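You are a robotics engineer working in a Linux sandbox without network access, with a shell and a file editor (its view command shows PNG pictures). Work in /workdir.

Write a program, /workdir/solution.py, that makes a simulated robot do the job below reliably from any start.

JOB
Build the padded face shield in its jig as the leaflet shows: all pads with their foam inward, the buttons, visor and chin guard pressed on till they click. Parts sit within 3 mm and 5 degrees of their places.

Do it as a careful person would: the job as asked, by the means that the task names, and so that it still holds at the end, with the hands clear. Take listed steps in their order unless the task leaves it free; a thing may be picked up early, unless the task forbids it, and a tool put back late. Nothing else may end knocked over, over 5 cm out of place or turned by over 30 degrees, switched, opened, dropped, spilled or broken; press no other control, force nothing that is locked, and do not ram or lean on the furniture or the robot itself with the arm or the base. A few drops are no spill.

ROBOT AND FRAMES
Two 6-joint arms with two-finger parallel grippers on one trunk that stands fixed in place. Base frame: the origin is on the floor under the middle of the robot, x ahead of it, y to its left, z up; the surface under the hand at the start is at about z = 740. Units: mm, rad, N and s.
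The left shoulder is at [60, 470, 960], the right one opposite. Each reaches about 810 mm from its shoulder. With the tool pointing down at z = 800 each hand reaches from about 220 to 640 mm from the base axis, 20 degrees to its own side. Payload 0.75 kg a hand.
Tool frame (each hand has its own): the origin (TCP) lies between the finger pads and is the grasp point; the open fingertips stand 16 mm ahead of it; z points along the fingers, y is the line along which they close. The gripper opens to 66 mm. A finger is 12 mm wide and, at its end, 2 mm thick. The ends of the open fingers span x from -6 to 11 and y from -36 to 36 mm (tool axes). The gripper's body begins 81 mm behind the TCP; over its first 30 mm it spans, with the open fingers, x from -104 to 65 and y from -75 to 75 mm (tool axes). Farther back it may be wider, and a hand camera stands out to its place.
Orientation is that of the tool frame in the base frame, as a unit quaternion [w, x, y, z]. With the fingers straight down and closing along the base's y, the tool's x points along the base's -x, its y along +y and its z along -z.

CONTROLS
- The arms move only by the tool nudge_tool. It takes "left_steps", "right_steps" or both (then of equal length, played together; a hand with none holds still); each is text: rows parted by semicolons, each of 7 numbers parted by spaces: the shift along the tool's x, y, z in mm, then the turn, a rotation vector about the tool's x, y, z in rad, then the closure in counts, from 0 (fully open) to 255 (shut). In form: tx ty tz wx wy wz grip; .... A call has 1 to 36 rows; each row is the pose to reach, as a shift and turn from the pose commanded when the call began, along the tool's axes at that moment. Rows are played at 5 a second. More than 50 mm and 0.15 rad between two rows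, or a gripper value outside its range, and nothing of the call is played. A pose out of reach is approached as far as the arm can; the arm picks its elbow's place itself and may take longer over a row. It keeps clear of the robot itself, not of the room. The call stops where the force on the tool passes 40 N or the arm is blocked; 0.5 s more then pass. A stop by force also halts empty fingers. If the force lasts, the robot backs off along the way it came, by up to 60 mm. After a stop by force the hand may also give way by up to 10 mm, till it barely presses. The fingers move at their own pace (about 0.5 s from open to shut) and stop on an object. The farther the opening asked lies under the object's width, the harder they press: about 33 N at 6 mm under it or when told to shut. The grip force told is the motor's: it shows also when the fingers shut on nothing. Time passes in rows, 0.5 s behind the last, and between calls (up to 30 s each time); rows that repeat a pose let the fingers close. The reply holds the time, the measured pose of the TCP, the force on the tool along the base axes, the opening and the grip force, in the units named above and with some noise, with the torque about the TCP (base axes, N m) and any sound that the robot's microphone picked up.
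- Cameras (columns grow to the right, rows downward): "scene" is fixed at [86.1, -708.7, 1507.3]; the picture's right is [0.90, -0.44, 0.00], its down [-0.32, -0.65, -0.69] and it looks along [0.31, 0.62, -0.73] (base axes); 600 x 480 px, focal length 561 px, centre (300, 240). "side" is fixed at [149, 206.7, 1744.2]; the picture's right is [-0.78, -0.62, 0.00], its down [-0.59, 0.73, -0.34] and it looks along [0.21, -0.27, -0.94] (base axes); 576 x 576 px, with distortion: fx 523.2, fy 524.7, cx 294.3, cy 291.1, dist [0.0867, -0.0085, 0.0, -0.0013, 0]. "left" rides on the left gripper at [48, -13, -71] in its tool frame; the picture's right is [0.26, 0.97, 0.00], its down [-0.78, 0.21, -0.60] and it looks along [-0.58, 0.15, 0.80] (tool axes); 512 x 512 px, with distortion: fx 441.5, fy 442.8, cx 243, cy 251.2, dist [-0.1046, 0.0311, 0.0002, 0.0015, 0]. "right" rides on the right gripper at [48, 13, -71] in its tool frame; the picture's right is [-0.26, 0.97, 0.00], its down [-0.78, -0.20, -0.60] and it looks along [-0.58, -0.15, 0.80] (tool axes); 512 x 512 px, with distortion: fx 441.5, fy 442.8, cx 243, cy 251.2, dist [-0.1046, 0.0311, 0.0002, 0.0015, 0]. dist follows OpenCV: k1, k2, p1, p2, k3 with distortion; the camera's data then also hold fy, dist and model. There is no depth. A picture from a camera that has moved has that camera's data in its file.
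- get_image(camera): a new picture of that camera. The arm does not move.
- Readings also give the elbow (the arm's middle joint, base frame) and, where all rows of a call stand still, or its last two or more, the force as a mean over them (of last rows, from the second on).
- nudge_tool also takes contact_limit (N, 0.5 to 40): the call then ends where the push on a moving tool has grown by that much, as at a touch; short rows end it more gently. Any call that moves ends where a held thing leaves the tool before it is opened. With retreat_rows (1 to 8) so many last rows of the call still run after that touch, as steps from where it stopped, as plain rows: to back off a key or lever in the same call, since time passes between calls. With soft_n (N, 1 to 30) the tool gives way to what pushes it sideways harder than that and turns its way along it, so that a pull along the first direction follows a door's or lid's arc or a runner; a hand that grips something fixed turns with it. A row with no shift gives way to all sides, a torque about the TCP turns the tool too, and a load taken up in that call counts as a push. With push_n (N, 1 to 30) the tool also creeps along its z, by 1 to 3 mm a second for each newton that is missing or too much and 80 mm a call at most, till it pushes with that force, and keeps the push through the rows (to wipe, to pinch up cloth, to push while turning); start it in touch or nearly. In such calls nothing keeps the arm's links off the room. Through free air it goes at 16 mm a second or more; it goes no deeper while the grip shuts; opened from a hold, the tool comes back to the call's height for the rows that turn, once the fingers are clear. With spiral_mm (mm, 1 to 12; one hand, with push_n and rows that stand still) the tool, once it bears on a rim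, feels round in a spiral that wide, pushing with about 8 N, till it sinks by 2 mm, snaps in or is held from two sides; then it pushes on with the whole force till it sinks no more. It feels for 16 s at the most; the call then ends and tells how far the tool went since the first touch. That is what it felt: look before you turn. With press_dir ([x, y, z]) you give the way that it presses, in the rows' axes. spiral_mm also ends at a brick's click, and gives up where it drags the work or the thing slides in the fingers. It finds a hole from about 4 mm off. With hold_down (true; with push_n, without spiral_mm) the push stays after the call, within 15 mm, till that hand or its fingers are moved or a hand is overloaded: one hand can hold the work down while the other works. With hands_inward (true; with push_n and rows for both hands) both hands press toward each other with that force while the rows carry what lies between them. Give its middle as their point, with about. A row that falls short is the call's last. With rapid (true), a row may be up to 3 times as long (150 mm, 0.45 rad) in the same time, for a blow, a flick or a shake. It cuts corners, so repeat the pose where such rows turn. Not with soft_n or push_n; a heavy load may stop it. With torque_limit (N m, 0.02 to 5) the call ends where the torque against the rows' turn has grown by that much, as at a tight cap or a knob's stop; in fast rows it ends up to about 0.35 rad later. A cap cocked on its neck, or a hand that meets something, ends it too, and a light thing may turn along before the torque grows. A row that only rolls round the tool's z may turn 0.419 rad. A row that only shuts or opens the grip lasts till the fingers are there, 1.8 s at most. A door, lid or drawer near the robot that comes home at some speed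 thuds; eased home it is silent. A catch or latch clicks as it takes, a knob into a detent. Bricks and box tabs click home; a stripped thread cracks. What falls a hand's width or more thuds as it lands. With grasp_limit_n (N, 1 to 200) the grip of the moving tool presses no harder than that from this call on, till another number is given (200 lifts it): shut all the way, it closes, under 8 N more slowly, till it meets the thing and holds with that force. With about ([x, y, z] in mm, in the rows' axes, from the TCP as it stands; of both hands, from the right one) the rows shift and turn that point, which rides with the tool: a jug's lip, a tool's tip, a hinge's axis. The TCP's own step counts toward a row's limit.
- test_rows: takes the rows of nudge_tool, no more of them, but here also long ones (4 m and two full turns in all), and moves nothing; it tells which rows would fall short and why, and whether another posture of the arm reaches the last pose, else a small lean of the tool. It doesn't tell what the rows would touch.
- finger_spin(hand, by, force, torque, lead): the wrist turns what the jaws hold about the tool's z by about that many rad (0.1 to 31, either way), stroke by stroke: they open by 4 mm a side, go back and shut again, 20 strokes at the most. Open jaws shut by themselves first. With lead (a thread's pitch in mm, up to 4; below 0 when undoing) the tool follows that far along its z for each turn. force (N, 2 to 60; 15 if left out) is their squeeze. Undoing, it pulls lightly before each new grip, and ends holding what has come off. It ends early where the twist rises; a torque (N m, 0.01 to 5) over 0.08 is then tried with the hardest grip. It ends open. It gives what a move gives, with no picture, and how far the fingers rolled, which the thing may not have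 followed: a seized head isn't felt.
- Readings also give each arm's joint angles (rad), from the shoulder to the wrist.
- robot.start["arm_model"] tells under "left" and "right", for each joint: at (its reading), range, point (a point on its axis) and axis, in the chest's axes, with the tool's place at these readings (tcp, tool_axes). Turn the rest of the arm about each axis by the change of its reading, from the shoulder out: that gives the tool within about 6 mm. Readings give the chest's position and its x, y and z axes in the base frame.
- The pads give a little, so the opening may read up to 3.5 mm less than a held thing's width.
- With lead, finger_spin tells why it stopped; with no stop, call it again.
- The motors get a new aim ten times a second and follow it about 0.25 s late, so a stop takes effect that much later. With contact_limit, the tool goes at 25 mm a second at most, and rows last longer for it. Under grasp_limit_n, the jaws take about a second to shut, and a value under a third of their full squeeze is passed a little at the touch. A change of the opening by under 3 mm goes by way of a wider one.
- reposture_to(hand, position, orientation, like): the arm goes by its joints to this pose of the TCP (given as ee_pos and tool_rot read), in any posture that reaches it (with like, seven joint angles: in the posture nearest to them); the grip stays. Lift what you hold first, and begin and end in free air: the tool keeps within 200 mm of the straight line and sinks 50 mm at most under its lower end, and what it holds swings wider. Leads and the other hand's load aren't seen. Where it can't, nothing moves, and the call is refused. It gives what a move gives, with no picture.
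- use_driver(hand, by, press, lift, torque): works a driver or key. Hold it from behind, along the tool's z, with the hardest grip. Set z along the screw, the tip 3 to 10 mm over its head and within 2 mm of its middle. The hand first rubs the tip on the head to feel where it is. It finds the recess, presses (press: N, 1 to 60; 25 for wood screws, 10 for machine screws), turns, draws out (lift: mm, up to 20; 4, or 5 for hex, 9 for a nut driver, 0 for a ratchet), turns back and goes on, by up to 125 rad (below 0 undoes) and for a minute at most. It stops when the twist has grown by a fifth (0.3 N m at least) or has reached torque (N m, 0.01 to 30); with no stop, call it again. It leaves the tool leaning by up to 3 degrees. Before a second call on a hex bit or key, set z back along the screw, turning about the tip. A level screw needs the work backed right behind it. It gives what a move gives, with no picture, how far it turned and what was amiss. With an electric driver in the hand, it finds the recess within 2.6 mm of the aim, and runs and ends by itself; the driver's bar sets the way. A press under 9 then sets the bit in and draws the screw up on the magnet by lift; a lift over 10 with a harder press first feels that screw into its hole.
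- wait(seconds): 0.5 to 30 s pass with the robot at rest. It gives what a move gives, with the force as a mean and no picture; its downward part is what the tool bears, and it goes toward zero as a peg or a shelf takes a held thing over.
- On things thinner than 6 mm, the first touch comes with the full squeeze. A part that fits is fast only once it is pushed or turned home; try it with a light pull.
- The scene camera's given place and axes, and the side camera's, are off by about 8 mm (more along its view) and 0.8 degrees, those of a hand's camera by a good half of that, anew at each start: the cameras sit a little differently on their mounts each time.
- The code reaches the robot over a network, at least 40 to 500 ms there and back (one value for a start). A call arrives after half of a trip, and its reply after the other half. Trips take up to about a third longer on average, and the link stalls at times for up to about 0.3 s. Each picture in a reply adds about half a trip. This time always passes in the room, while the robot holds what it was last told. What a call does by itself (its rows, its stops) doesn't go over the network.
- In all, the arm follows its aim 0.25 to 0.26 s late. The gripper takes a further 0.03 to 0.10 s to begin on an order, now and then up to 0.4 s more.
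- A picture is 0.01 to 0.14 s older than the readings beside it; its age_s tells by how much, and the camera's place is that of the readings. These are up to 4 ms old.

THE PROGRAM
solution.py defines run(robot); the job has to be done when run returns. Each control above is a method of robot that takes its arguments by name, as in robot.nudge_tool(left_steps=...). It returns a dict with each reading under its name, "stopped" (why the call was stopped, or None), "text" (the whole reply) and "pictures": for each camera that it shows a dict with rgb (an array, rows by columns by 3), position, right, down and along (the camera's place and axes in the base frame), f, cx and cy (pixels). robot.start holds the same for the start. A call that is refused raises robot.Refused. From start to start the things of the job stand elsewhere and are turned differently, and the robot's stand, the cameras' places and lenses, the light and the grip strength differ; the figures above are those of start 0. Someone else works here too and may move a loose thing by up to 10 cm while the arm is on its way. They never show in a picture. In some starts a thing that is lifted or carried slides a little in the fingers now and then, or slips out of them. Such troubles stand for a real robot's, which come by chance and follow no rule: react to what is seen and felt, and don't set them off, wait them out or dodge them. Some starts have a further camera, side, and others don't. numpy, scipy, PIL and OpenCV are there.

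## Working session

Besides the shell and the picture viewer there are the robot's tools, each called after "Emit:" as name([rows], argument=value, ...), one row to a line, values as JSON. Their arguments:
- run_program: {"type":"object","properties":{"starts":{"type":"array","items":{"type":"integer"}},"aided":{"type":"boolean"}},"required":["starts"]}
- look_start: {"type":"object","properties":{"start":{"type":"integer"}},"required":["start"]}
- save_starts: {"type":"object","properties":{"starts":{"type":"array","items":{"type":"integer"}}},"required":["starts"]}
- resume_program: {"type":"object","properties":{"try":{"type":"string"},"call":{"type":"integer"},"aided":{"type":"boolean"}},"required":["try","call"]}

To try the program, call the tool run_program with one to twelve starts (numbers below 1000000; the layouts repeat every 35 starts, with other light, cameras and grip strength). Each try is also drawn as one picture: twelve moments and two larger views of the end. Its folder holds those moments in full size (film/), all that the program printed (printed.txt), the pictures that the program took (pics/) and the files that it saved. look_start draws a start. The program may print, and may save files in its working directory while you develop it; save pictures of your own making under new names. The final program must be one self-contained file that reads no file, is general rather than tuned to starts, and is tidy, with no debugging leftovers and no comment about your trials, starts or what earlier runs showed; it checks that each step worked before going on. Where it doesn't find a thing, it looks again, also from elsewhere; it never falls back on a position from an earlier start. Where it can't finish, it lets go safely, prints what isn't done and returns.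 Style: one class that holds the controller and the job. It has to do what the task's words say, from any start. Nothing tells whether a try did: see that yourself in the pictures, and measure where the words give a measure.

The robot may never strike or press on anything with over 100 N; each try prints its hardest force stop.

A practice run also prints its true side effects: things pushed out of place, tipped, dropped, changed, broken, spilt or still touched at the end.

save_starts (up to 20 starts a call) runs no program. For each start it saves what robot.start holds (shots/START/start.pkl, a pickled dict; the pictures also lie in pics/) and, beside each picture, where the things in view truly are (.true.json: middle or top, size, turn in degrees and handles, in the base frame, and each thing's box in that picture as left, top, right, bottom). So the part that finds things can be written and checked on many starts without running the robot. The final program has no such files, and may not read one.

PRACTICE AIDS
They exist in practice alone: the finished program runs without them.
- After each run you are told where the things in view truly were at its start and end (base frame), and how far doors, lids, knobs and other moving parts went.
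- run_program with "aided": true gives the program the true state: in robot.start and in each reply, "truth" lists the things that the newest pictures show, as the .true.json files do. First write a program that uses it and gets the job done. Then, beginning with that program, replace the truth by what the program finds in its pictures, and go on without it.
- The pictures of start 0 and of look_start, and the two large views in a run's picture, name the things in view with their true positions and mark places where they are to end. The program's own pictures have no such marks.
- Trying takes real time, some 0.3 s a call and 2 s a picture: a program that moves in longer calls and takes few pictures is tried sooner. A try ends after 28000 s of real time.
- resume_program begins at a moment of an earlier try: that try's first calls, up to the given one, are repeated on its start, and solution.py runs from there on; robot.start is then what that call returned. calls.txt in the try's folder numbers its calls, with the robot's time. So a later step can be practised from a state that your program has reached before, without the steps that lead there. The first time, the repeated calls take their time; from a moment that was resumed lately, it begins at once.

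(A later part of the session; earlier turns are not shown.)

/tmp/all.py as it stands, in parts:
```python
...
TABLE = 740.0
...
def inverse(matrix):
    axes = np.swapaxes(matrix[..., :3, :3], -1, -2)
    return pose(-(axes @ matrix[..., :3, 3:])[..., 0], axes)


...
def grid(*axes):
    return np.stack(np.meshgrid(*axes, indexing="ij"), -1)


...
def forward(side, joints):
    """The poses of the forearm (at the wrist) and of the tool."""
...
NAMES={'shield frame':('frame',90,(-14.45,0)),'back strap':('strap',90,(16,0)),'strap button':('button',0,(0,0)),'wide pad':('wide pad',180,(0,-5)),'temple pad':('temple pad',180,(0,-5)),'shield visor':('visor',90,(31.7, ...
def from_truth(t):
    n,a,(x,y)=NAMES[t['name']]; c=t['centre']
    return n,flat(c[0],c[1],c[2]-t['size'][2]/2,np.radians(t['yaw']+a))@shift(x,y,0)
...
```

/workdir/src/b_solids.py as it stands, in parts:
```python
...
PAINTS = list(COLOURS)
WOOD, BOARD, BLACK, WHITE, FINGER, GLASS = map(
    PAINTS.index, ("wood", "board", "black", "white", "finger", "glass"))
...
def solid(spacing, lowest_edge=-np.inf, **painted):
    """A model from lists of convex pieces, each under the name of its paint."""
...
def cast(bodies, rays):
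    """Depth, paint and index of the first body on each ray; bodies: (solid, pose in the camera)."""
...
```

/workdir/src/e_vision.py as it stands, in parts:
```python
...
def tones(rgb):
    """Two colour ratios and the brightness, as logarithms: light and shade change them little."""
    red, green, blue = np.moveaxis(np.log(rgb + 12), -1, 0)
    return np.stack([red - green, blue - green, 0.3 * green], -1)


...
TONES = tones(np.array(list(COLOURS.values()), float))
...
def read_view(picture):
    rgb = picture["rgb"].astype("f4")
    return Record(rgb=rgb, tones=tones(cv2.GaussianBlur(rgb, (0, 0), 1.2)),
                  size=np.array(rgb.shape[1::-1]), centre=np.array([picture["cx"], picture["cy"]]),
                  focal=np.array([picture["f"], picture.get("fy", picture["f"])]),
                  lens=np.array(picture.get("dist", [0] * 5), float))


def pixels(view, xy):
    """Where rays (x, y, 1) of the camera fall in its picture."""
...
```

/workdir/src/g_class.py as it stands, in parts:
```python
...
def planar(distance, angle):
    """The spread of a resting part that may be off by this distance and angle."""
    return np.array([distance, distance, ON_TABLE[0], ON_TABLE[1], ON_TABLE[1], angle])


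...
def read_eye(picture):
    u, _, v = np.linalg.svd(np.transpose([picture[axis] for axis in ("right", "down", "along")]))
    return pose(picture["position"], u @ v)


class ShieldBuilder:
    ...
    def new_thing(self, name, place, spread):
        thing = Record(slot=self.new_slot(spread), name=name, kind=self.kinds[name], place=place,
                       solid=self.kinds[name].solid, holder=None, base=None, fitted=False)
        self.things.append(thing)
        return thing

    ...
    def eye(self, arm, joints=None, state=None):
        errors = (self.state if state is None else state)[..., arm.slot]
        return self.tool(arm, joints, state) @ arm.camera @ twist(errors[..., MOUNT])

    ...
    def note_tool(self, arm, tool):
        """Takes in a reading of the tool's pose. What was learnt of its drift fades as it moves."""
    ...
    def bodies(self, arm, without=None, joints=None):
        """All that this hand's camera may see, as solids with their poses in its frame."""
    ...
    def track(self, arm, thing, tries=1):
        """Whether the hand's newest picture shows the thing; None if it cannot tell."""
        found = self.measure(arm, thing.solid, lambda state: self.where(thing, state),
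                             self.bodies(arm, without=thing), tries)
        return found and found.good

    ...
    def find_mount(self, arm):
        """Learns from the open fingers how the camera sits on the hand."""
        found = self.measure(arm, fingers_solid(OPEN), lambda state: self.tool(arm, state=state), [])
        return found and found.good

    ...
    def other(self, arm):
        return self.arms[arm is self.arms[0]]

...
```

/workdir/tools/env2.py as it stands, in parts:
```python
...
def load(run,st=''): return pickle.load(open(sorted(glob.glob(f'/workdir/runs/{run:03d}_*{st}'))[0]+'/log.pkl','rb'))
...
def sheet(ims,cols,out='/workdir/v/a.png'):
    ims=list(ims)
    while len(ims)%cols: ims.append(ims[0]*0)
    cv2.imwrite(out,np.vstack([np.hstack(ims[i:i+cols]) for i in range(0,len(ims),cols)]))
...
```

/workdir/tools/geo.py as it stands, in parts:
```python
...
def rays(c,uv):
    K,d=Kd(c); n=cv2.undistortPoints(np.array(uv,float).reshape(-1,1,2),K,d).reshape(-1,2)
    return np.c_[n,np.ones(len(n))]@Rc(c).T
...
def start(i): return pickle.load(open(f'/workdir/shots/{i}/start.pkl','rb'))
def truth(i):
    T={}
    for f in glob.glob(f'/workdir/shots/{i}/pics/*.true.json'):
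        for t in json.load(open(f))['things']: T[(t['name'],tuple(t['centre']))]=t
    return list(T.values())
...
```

```bash
cd /workdir; ls runs/025_start0 runs/025_start0/pics; cat tools/mont.py; cat tools/geo.py; cat tools/ed.py; python3 - <<'E'
import cv2,glob,numpy as np
fs=sorted(f for f in glob.glob('/workdir/runs/025_start0/pics/*.png') if 'scene' not in f and 'side' not in f)
print(fs)
ims=[cv2.resize(cv2.imread(f)[::-1,::-1],(400,400),interpolation=cv2.INTER_AREA) for f in fs]
while len(ims)%4: ims.append(ims[0]*0)
cv2.imwrite('v/a.png',np.vstack([np.hstack(ims[i:i+4]) for i in range(0,len(ims),4)]))
E
```

```text
runs/025_start0:
calls.txt
film
film.png
log.pkl
pics
printed.txt
solution.py

runs/025_start0/pics:
000_left.json
000_left.png
000_right.json
000_right.png
000_scene.json
000_scene.png
000_side.json
000_side.png
007_right.json
007_right.png
010_right.json
010_right.png
012_right.json
012_right.png
014_right.json
014_right.png
017_right.json
017_right.png
019_right.json
019_right.png
025_left.json
025_left.png
027_left.json
027_left.png
029_left.json
029_left.png
032_left.json
032_left.png
036_scene.json
036_scene.png
import sys, cv2, numpy as np
def mont(files, out, cols=3, w=600, labels=None):
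    ims=[]
    for i,f in enumerate(files):
        im=cv2.imread(f) if isinstance(f,str) else f
        if im is None: im=np.zeros((480,600,3),np.uint8)
        h=int(im.shape[0]*w/im.shape[1]); im=cv2.resize(im,(w,h),interpolation=cv2.INTER_AREA if w<im.shape[1] else cv2.INTER_CUBIC)
        lab=labels[i] if labels else (f.split('/')[-1] if isinstance(f,str) else str(i))
        cv2.putText(im,lab,(3,14),0,0.5,(0,0,0),3);cv2.putText(im,lab,(3,14),0,0.5,(0,255,255),1)
        ims.append(im)
    H=max(i.shape[0] for i in ims)
    ims=[np.pad(i,((0,H-i.shape[0]),(0,0),(0,0))) for i in ims]
    while len(ims)%cols: ims.append(np.zeros_like(ims[0]))
    cv2.imwrite(out,np.vstack([np.hstack(ims[i:i+cols]) for i in range(0,len(ims),cols)]))
if __name__=='__main__':
    mont(sys.argv[4:],sys.argv[1],int(sys.argv[2]),int(sys.argv[3]))
def crop(v,cx,cy,r,gam=0.7):
    a=v['rgb'][::-1,::-1,::-1]; a=np.pad(a,((r,r),(r,r),(0,0)))[cy:cy+2*r,cx:cx+2*r]
    return (255*(a/255.)**gam).astype('uint8')
import numpy as np, cv2, pickle, json, glob
def Kd(c):
    return np.array([[c['f'],0,c['cx']],[0,c.get('fy',c['f']),c['cy']],[0,0,1.]]), np.array(c.get('dist',[0,0,0,0,0]),float)
def Rc(c):
    R=np.array([c['right'],c['down'],c['along']],float).T
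    u,s,v=np.linalg.svd(R); return u@v
def proj(c,P):
    K,d=Kd(c); P=(np.atleast_2d(P)-np.array(c['position']))@Rc(c)
    return cv2.projectPoints(P.reshape(-1,1,3),np.zeros(3),np.zeros(3),K,d)[0].reshape(-1,2)
def rays(c,uv):
    K,d=Kd(c); n=cv2.undistortPoints(np.array(uv,float).reshape(-1,1,2),K,d).reshape(-1,2)
    return np.c_[n,np.ones(len(n))]@Rc(c).T
def back(c,uv,z):
    r=rays(c,uv); p=np.array(c['position']); return p+r*((z-p[2])/r[:,2])[:,None]
def ortho(c,x0,x1,y0,y1,z,res):
    xs=np.arange(x1,x0,-res); ys=np.arange(y1,y0,-res)
    X,Y=np.meshgrid(xs,ys,indexing='ij')
    uv=proj(c,np.c_[X.ravel(),Y.ravel(),np.full(X.size,z)]).reshape(*X.shape,2).astype(np.float32)
    return cv2.remap(c['rgb'],uv[...,0],uv[...,1],cv2.INTER_CUBIC)
def start(i): return pickle.load(open(f'/workdir/shots/{i}/start.pkl','rb'))
def truth(i):
    T={}
    for f in glob.glob(f'/workdir/shots/{i}/pics/*.true.json'):
        for t in json.load(open(f))['things']: T[(t['name'],tuple(t['centre']))]=t
    return list(T.values())
def views(run,st=''):
    L=pickle.load(open(sorted(glob.glob(f'/workdir/runs/{run:03d}_*{st}'))[0]+'/log.pkl','rb')); V=[]; last=None
    for o in L:
        if 'time_s' in o: last=o
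        for h,c in o['pictures'].items(): V.append(dict(c,hand=h,tag=o.get('tag'),read=last,truth=o.get('truth')))
    return V
def sub(f,a,b,n=1):
    f='/workdir/'+f; s=open(f).read(); assert s.count(a)>=1,(f,a); open(f,'w').write(s.replace(a,b) if n==0 else s.replace(a,b,n))
def between(f,a,b,new):
    f='/workdir/'+f; s=open(f).read(); i=s.index(a); j=s.index(b,i) if b else len(s); open(f,'w').write(s[:i]+new+s[j:])
A,B,C,D,E,F,G,H,I='src/a_head.py src/b_solids.py src/c_parts.py src/d_arm.py src/e_vision.py src/f_find.py src/g_class.py src/h_plan.py src/i_hand.py'.split()
['/workdir/runs/025_start0/pics/000_left.png', '/workdir/runs/025_start0/pics/000_right.png', '/workdir/runs/025_start0/pics/007_right.png', '/workdir/runs/025_start0/pics/010_right.png', '/workdir/runs/025_start0/pics/012_right.png', '/workdir/runs/025_start0/pics/014_right.png', '/workdir/runs/025_start0/pics/017_right.png', '/workdir/runs/025_start0/pics/019_right.png', '/workdir/runs/025_start0/pics/025_left.png', '/workdir/runs/025_start0/pics/027_left.png', '/workdir/runs/025_start0/pics/029_left.png', '/workdir/runs/025_start0/pics/032_left.png']
```

View /workdir/v/a.png

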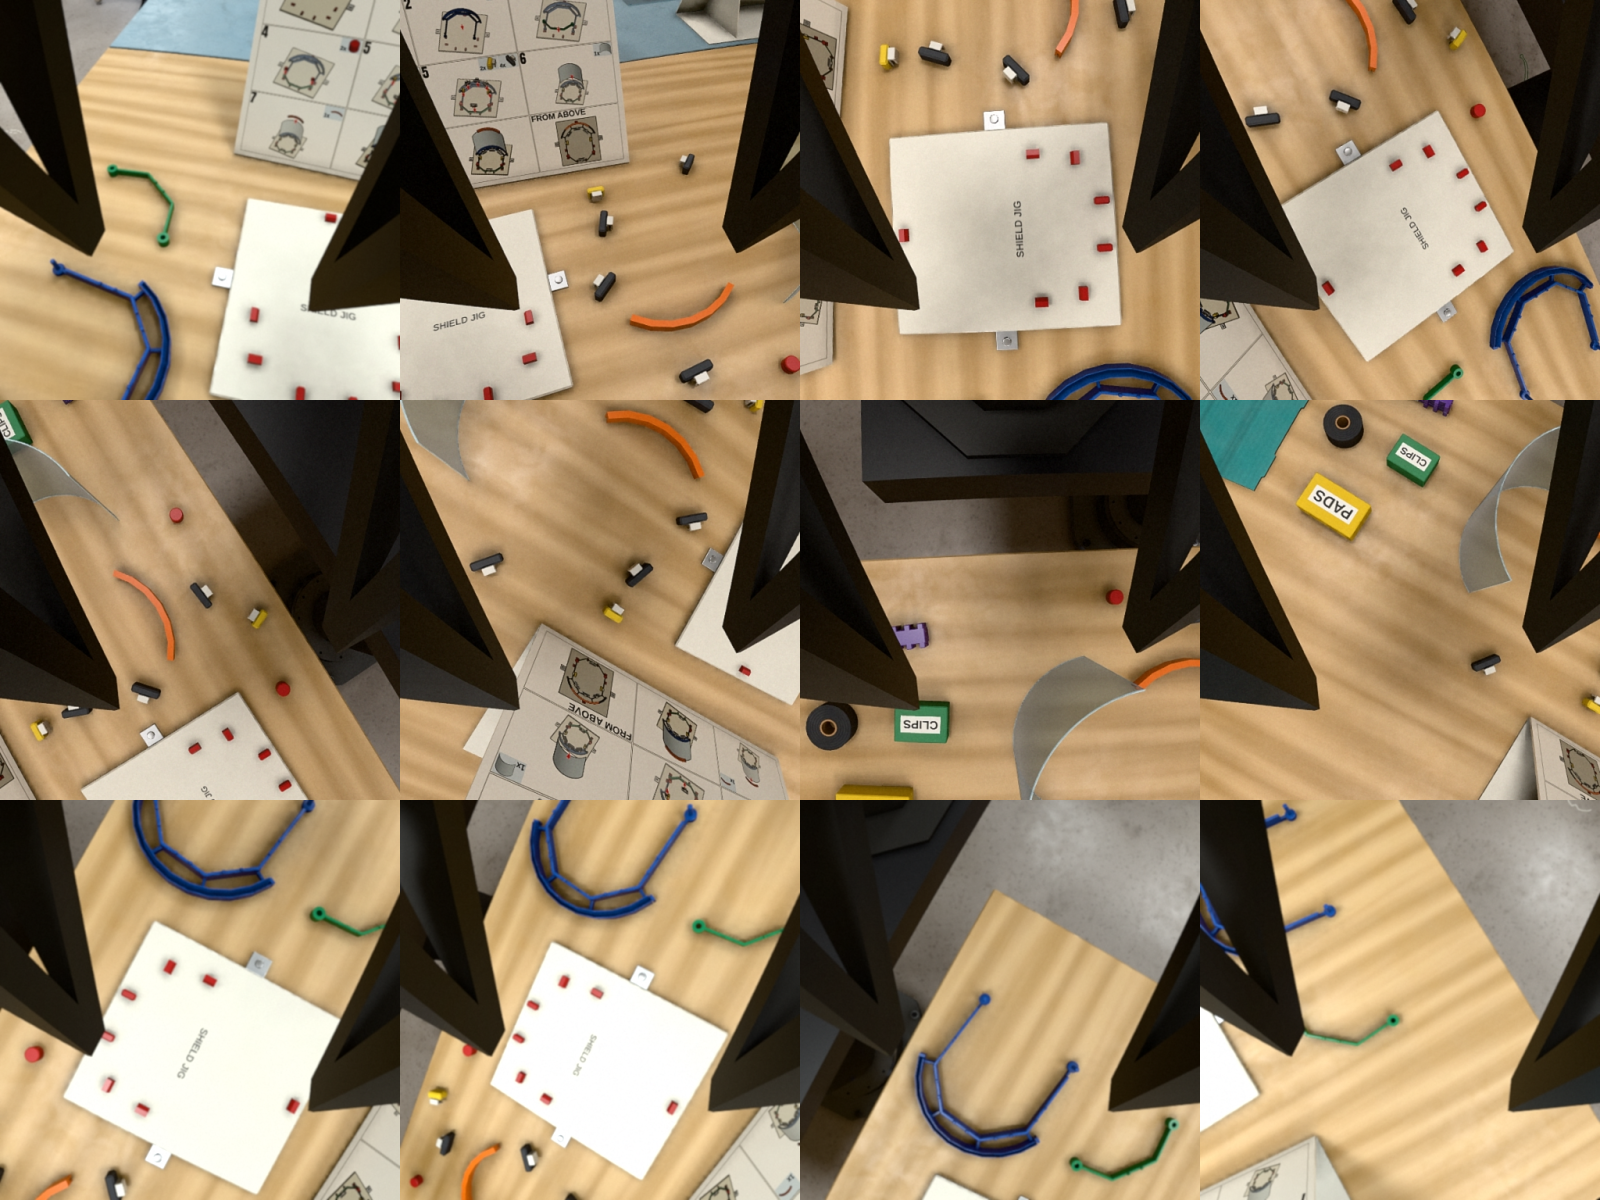

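```bash
cd /workdir; cat > tools/sv.py <<'E'
import cv2,glob,numpy as np,sys
ims=[]
for s in sys.argv[1:]:
    fs=sorted(f for f in glob.glob(f'/workdir/runs/025_start{s}/pics/*.png') if 'scene' not in f and 'side' not in f)
    ims+=[cv2.resize(cv2.imread(f)[::-1,::-1],(300,300),interpolation=cv2.INTER_AREA) for f in fs]
while len(ims)%6: ims.append(ims[0]*0)
cv2.imwrite('v/a.png',np.vstack([np.hstack(ims[i:i+6]) for i in range(0,len(ims),6)]))
E
rm -f v/a.png; python3 tools/sv.py 10 13 31
```

```text
(no output)
```

View /workdir/v/a.png

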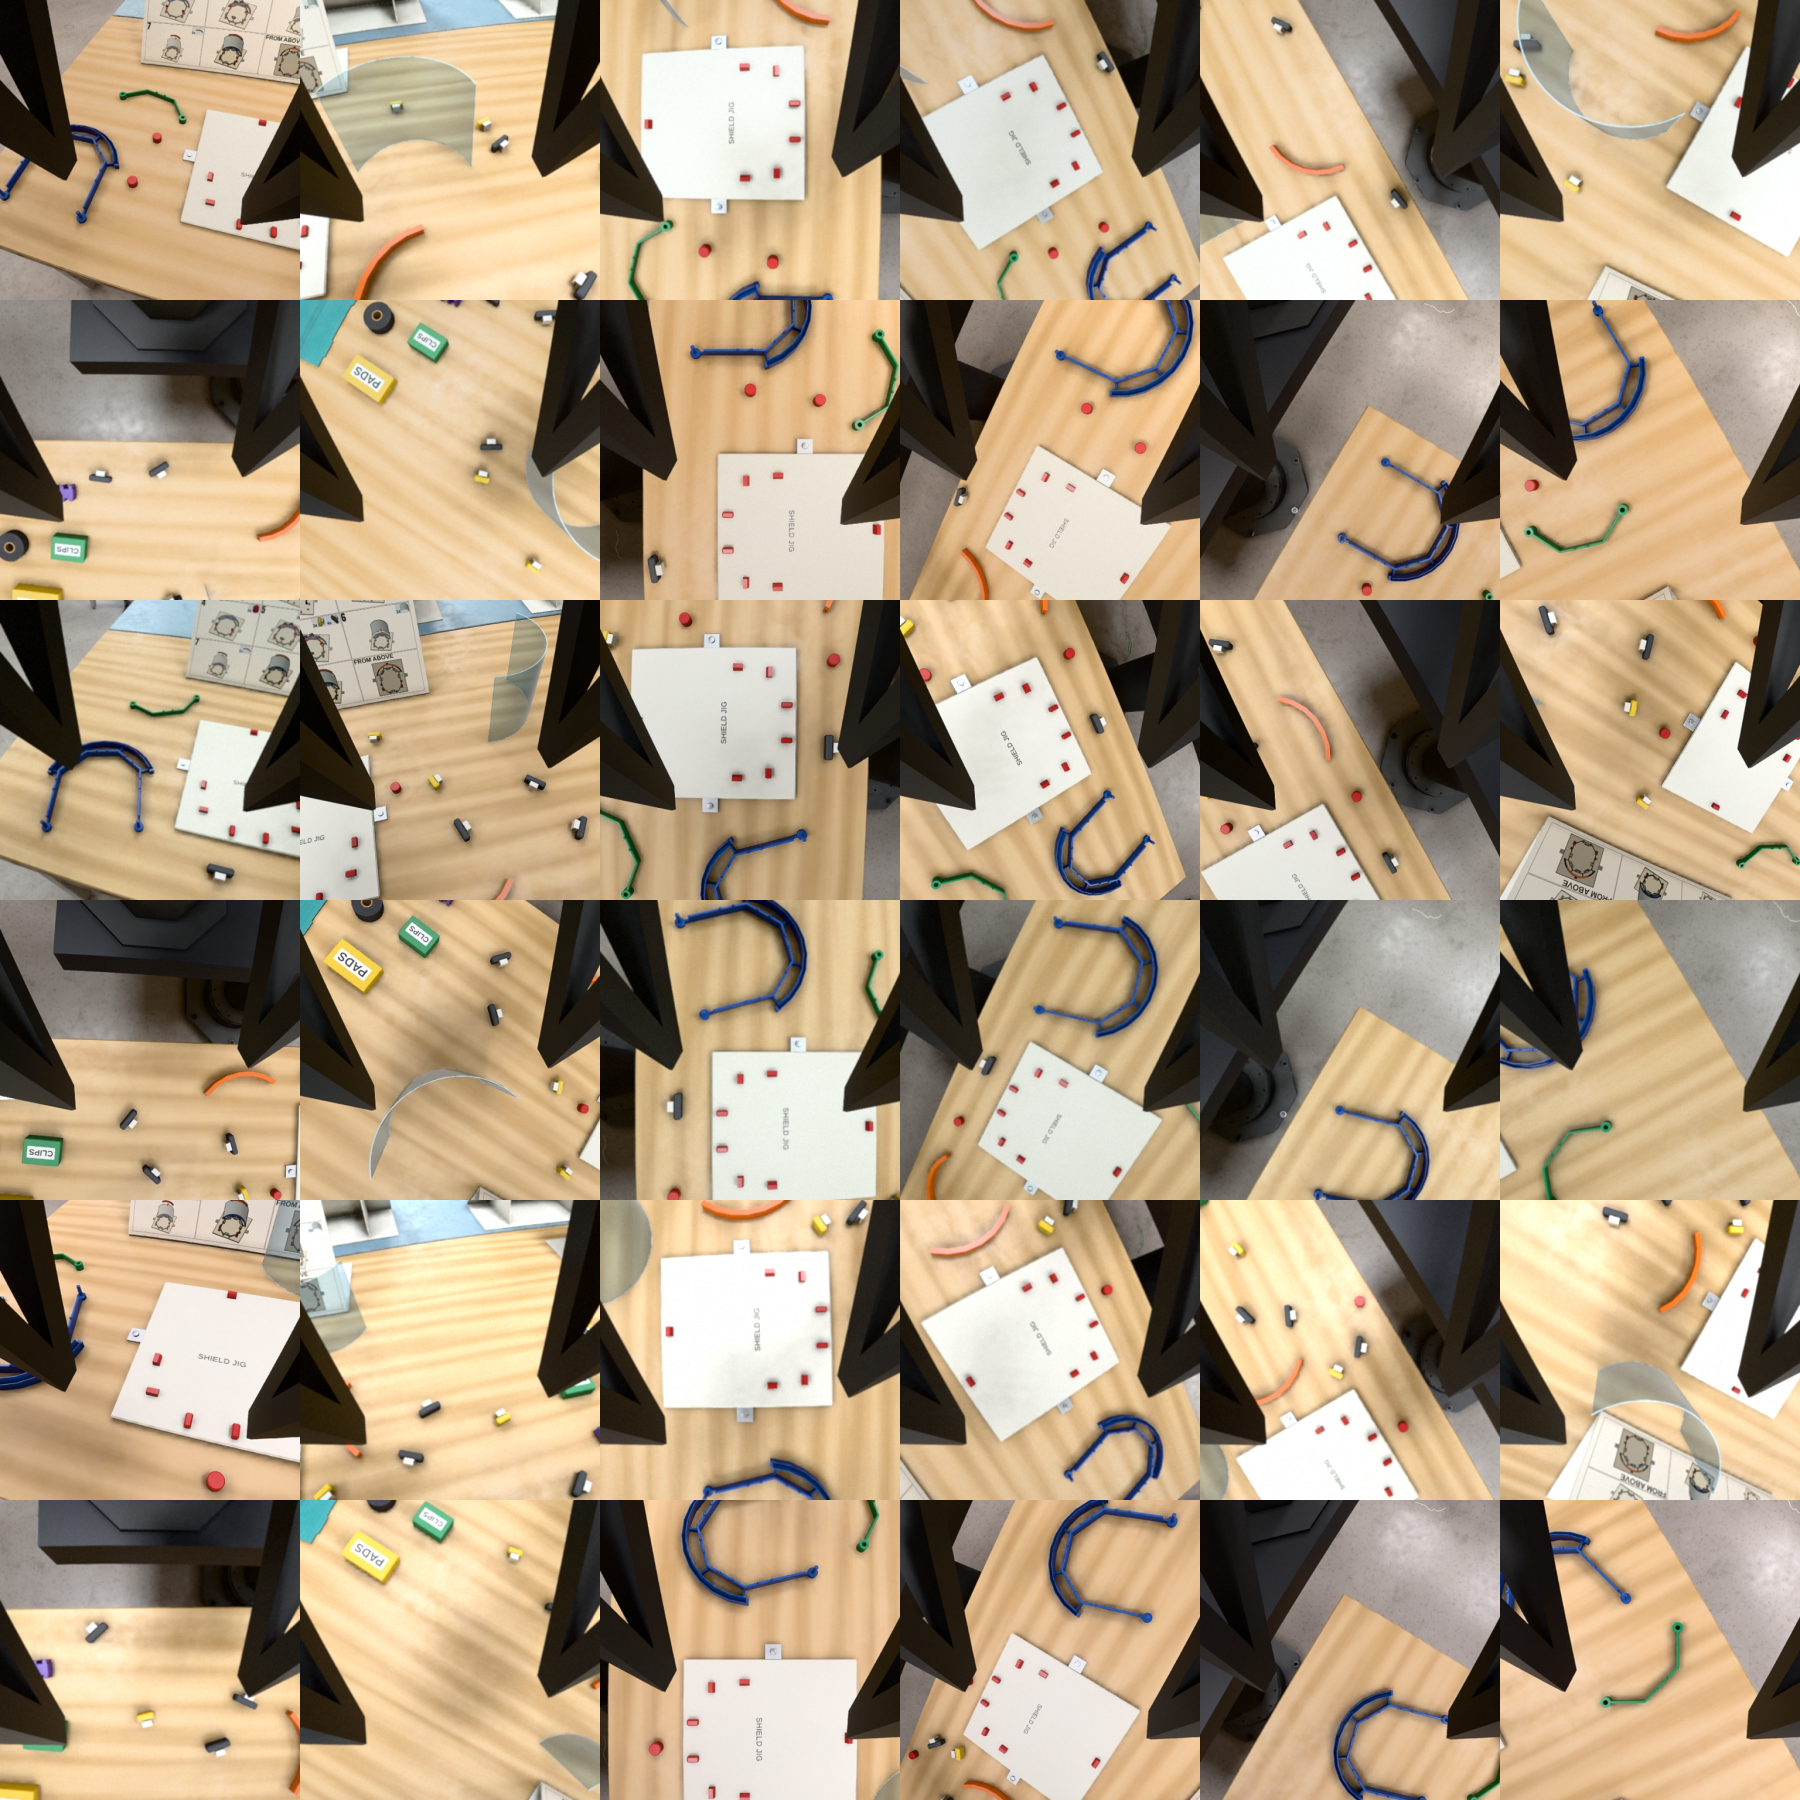

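```bash
cd /workdir; cat > tools/env3.py <<'E'
exec(open('/workdir/tools/env2.py').read())
import geo
STARTS=[0,1,3,4,6,7,10,13,21,30,31,32]
def picture(f):
    p=json.load(open(f[:-3]+'json')); p['rgb']=np.array(Image.open(f).convert('RGB')); return p
def offline(i,cls=ShieldBuilder):
    class R0: Refused=Exception; start=geo.start(i)
    R0.start['truth']=geo.truth(i)
    b=cls(R0)
    for a in b.arms: b.find_mount(a)
    return b
def survey_pics(i,run=25):
    L=pickle.load(open(f'/workdir/runs/{run:03d}_start{i}/log.pkl','rb'))
    fs=[f for f in sorted(glob.glob(f'/workdir/runs/{run:03d}_start{i}/pics/*.png')) if 'scene' not in f and 'side' not in f]
    n0=len(fs)-len(L['pics'])
    return [(f,None if k<n0 else L['pics'][k-n0]) for k,f in enumerate(fs)]
def replay(b,f,info):
    p=picture(f); arm=b.arms['right' in f.split('/')[-1]]
    if info:
        o=b.other(arm); b.note_tool(o,forward(o.side,info['joints'][o.side>0])[1])
    b.note_tool(arm,read_eye(p)@inverse(arm.camera)); arm.view=read_view(p); return arm
def true_things(i): return [from_truth(t) for t in geo.truth(i) if t['name'] in NAMES]
def all_rays(view,step=1):
    uv=grid(np.arange(0,view.size[1],step),np.arange(0,view.size[0],step))[...,::-1].astype(float)
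    xy=(uv-view.centre)/view.focal
    for _ in range(5): xy=xy+(uv-pixels(view,xy))/view.focal
    return xy
E
cat > tools/e5.py <<'E'
exec(open('/workdir/tools/env3.py').read())
D=[]
for i in STARTS:
    b=offline(i)
    for n,P in true_things(i):
        P[2,3]=TABLE; b.new_thing(n,P,planar(0.6,0.015))
    ok=0;tot=0
    for f,info in survey_pics(i):
        arm=replay(b,f,info)
        order=sorted(b.things,key=lambda t:-len(t.solid.points))
        res={}
        for rnd in range(2):
            for k,t in enumerate(order):
                if not res.get(k): res[k]=b.track(arm,t)
        ok+=sum(bool(r) for r in res.values()); tot+=sum(r is not None for r in res.values())
        xy=all_rays(arm.view,2); bodies=b.bodies(arm)
        d,p,o=cast(bodies,rays(xy).reshape(-1,3)); p=p.reshape(xy.shape[:2]); o=o.reshape(xy.shape[:2])
        good=np.array([False]*4+[bool(res[[id(x) for x in order].index(id(t))]) for t in b.things]+[False])
        D.append(dict(start=i,f=f,paint=p,owner=o,good=good[o],eye=b.eye(arm)))
    print(i,ok,tot)
pickle.dump(D,open('/tmp/e5.pkl','wb'))
E
time python3 tools/e5.py
```

```text
0 61 65
1 46 49
3 57 59
4 64 66
6 63 64
7 58 59
10 52 58
13 62 64
21 60 60
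30 61 63
31 52 57
32 62 63
real	1m14.752s
user	1m46.064s
sys	0m2.091s
```

```bash
cd /workdir; cat > tools/e6.py <<'E'
exec(open('/workdir/tools/env3.py').read())
D=pickle.load(open('/tmp/e5.pkl','rb')); rng=np.random.default_rng(0)
S={p:[] for p in PAINTS+['bg']}; W=[]
for d in D:
    v=read_view(picture(d['f'])); t=v.tones[::2,::2]
    woody=(abs(t-TONES[WOOD])<(0.2,0.3,0.25)).all(-1)&(t[...,0]>0.04)&(t[...,1]<-0.12)
    w=np.median(t[woody],0); W.append(w)
    for k,p in enumerate(PAINTS):
        m=cv2.erode(((d['paint']==k)&d['good']).astype('u1'),np.ones((2,2) if p in('green','white') else (3,3),'u1'))>0
        x=(t-w)[m]; S[p].append(x[rng.permutation(len(x))[:40]])
    xy=all_rays(v,2); r=rays(xy)@d['eye'][:3,:3].T; P=d['eye'][:3,3]+r*((TABLE-d['eye'][2,3])/r[...,2:])
    m=(cv2.dilate((d['owner']>=0).astype('u1'),np.ones((9,9),'u1'))==0)&(P[...,0]>230)&(P[...,0]<600)&(abs(P[...,1])<450)
    x=(t-w)[m]; S['bg'].append(x[rng.permutation(len(x))[:200]])
W=np.array(W); print(TONES[WOOD],W.min(0),W.max(0))
S={k:np.vstack(v) for k,v in S.items()}
for k,v in S.items():
    if len(v): print(k,len(v),np.percentile(v,[5,50,95],axis=0).T.round(2).tolist(), (TONES[PAINTS.index(k)]-TONES[WOOD]).round(2) if k!='bg' else '')
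col={'bg':(150,200,230),'blue':(255,0,0),'green':(0,160,0),'red':(0,0,255),'yellow':(0,200,200),'orange':(0,120,255),'black':(0,0,0),'white':(200,0,200),'glass':(200,200,0)}
ims=[]
for a,c in ((0,1),(2,1)):
    im=np.full((900,900,3),255,np.uint8); sx=300 if a==0 else 900
    for g in np.arange(-2,2,0.2):
        cv2.line(im,(int(400+g*sx) if a==0 else int(600+g*sx),0),(int(400+g*sx) if a==0 else int(600+g*sx),900),(225,225,225)); cv2.line(im,(0,int(500-g*300)),(900,int(500-g*300)),(225,225,225))
    for k,cc in col.items():
        for x in S[k][rng.permutation(len(S[k]))[:6000 if k=='bg' else 2000]]: cv2.circle(im,(int((400 if a==0 else 600)+x[a]*sx),int(500-x[c]*300)),1,cc,-1)
    ims.append(im)
cv2.imwrite('v/a.png',np.hstack(ims))
E
rm -f v/a.png; python3 tools/e6.py
```

```text
[ 0.22 -0.41  1.53] [ 0.13 -0.41  1.48] [ 0.26 -0.22  1.64]
blue 2789 [[-1.31, -0.67, -0.17], [0.72, 0.92, 1.08], [-0.55, -0.37, -0.22]] [-0.74  1.05 -0.29]
green 2412 [[-1.42, -0.82, -0.28], [-0.87, -0.24, -0.01], [-0.31, -0.17, -0.05]] [-1.37 -0.5  -0.1 ]
red 3253 [[0.6, 0.96, 1.26], [-0.38, 0.2, 0.31], [-0.49, -0.33, -0.17]] [ 1.28  0.29 -0.47]
yellow 2958 [[-0.08, -0.01, 0.06], [-1.44, -0.94, -0.47], [-0.12, 0.03, 0.07]] [-0.04 -1.31 -0.02]
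orange 2006 [[0.35, 0.48, 0.56], [-1.36, -0.69, -0.07], [-0.28, -0.13, -0.05]] [ 0.51 -0.69 -0.15]
black 3984 [[-0.23, -0.17, -0.0], [0.06, 0.31, 0.38], [-0.48, -0.27, -0.2]] [-0.22  0.41 -0.42]
white 4029 [[-0.17, -0.15, -0.05], [0.07, 0.24, 0.28], [-0.12, 0.06, 0.11]] [-0.18  0.32  0.05]
glass 3072 [[-0.19, -0.12, -0.09], [0.04, 0.12, 0.24], [-0.12, -0.07, -0.02]] [-0.15  0.21 -0.05]
bg 28800 [[-0.16, -0.0, 0.03], [-0.08, 0.01, 0.25], [-0.09, 0.01, 0.1]] 
```

View /workdir/v/a.png

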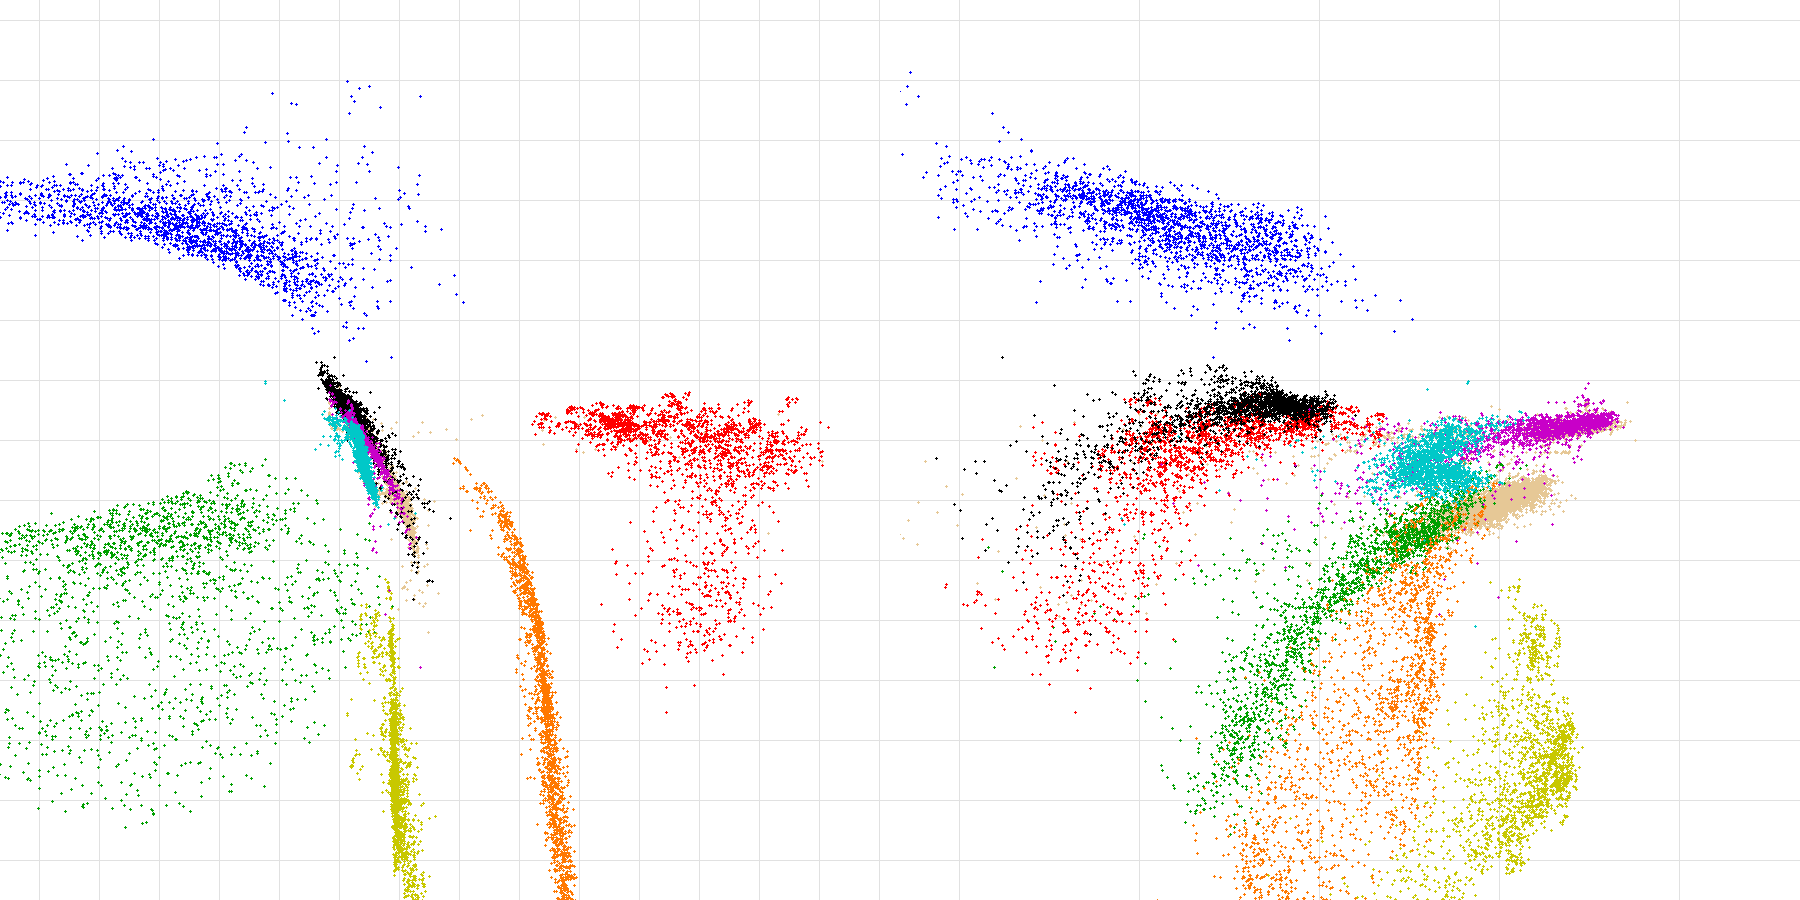

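```bash
cd /workdir; cat > src/f_find.py <<'E'
# ---------------------------------------------------------------- finding things in pictures

# The tones in which each paint may show, less the tone of the table's wood.
TONE_RANGES = {"wood": ((-0.07, -0.3, -0.2), (0.15, 0.2, 0.12)),
               "board": ((-0.3, 0.14, -0.01), (-0.07, 0.5, 0.3)),
               "blue": ((-3, 0.5, -1), (0.3, 2, 0)),
               "green": ((-3, -1.5, -0.5), (-0.22, 0.14, 0.02)),
               "red": ((0.35, -0.6, -0.7), (2, 0.45, -0.05)),
               "yellow": ((-0.2, -2.5, -0.25), (0.15, -0.33, 0.15)),
               "orange": ((0.15, -2.5, -0.4), (0.62, 0.15, 0)),
               "black": ((-0.35, 0, -0.7), (0.1, 0.5, -0.17)),
               "white": ((-0.3, 0.1, -0.05), (-0.06, 0.5, 0.3)),
               "glass": ((-0.28, -0.05, -0.16), (-0.07, 0.35, -0.01))}


def paint_maps(view):
    """For each paint, the pixels of the picture at half its size that may show it."""
    seen = view.tones[::2, ::2]
    woody = (abs(seen - TONES[WOOD]) < (0.17, 0.28, 0.25)).all(-1)
    seen = seen - (np.median(seen[woody], 0) if woody.any() else TONES[WOOD])
    return {PAINTS.index(paint): ((seen > low) & (seen < high)).all(-1)
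            for paint, (low, high) in TONE_RANGES.items()}


E
cat > tools/e7.py <<'E'
exec(open('/workdir/tools/env3.py').read())
col={'wood':(150,200,230),'white':(200,0,200),'board':(255,255,255),'blue':(255,0,0),'green':(0,160,0),'red':(0,0,255),'yellow':(0,230,230),'orange':(0,120,255),'black':(0,0,0),'glass':(200,200,0)}
ims=[]
for s in sys.argv[1:]:
    for f,info in survey_pics(int(s)):
        M=paint_maps(read_view(picture(f))); im=np.full((256,256,3),110,np.uint8)
        for k,c in col.items(): im[M[PAINTS.index(k)]]=c
        ims.append(im[::-1,::-1])
sheet(ims,6)
E
rm -f v/a.png; python3 tools/e7.py 10 13 31
```

```text
(no output)
```

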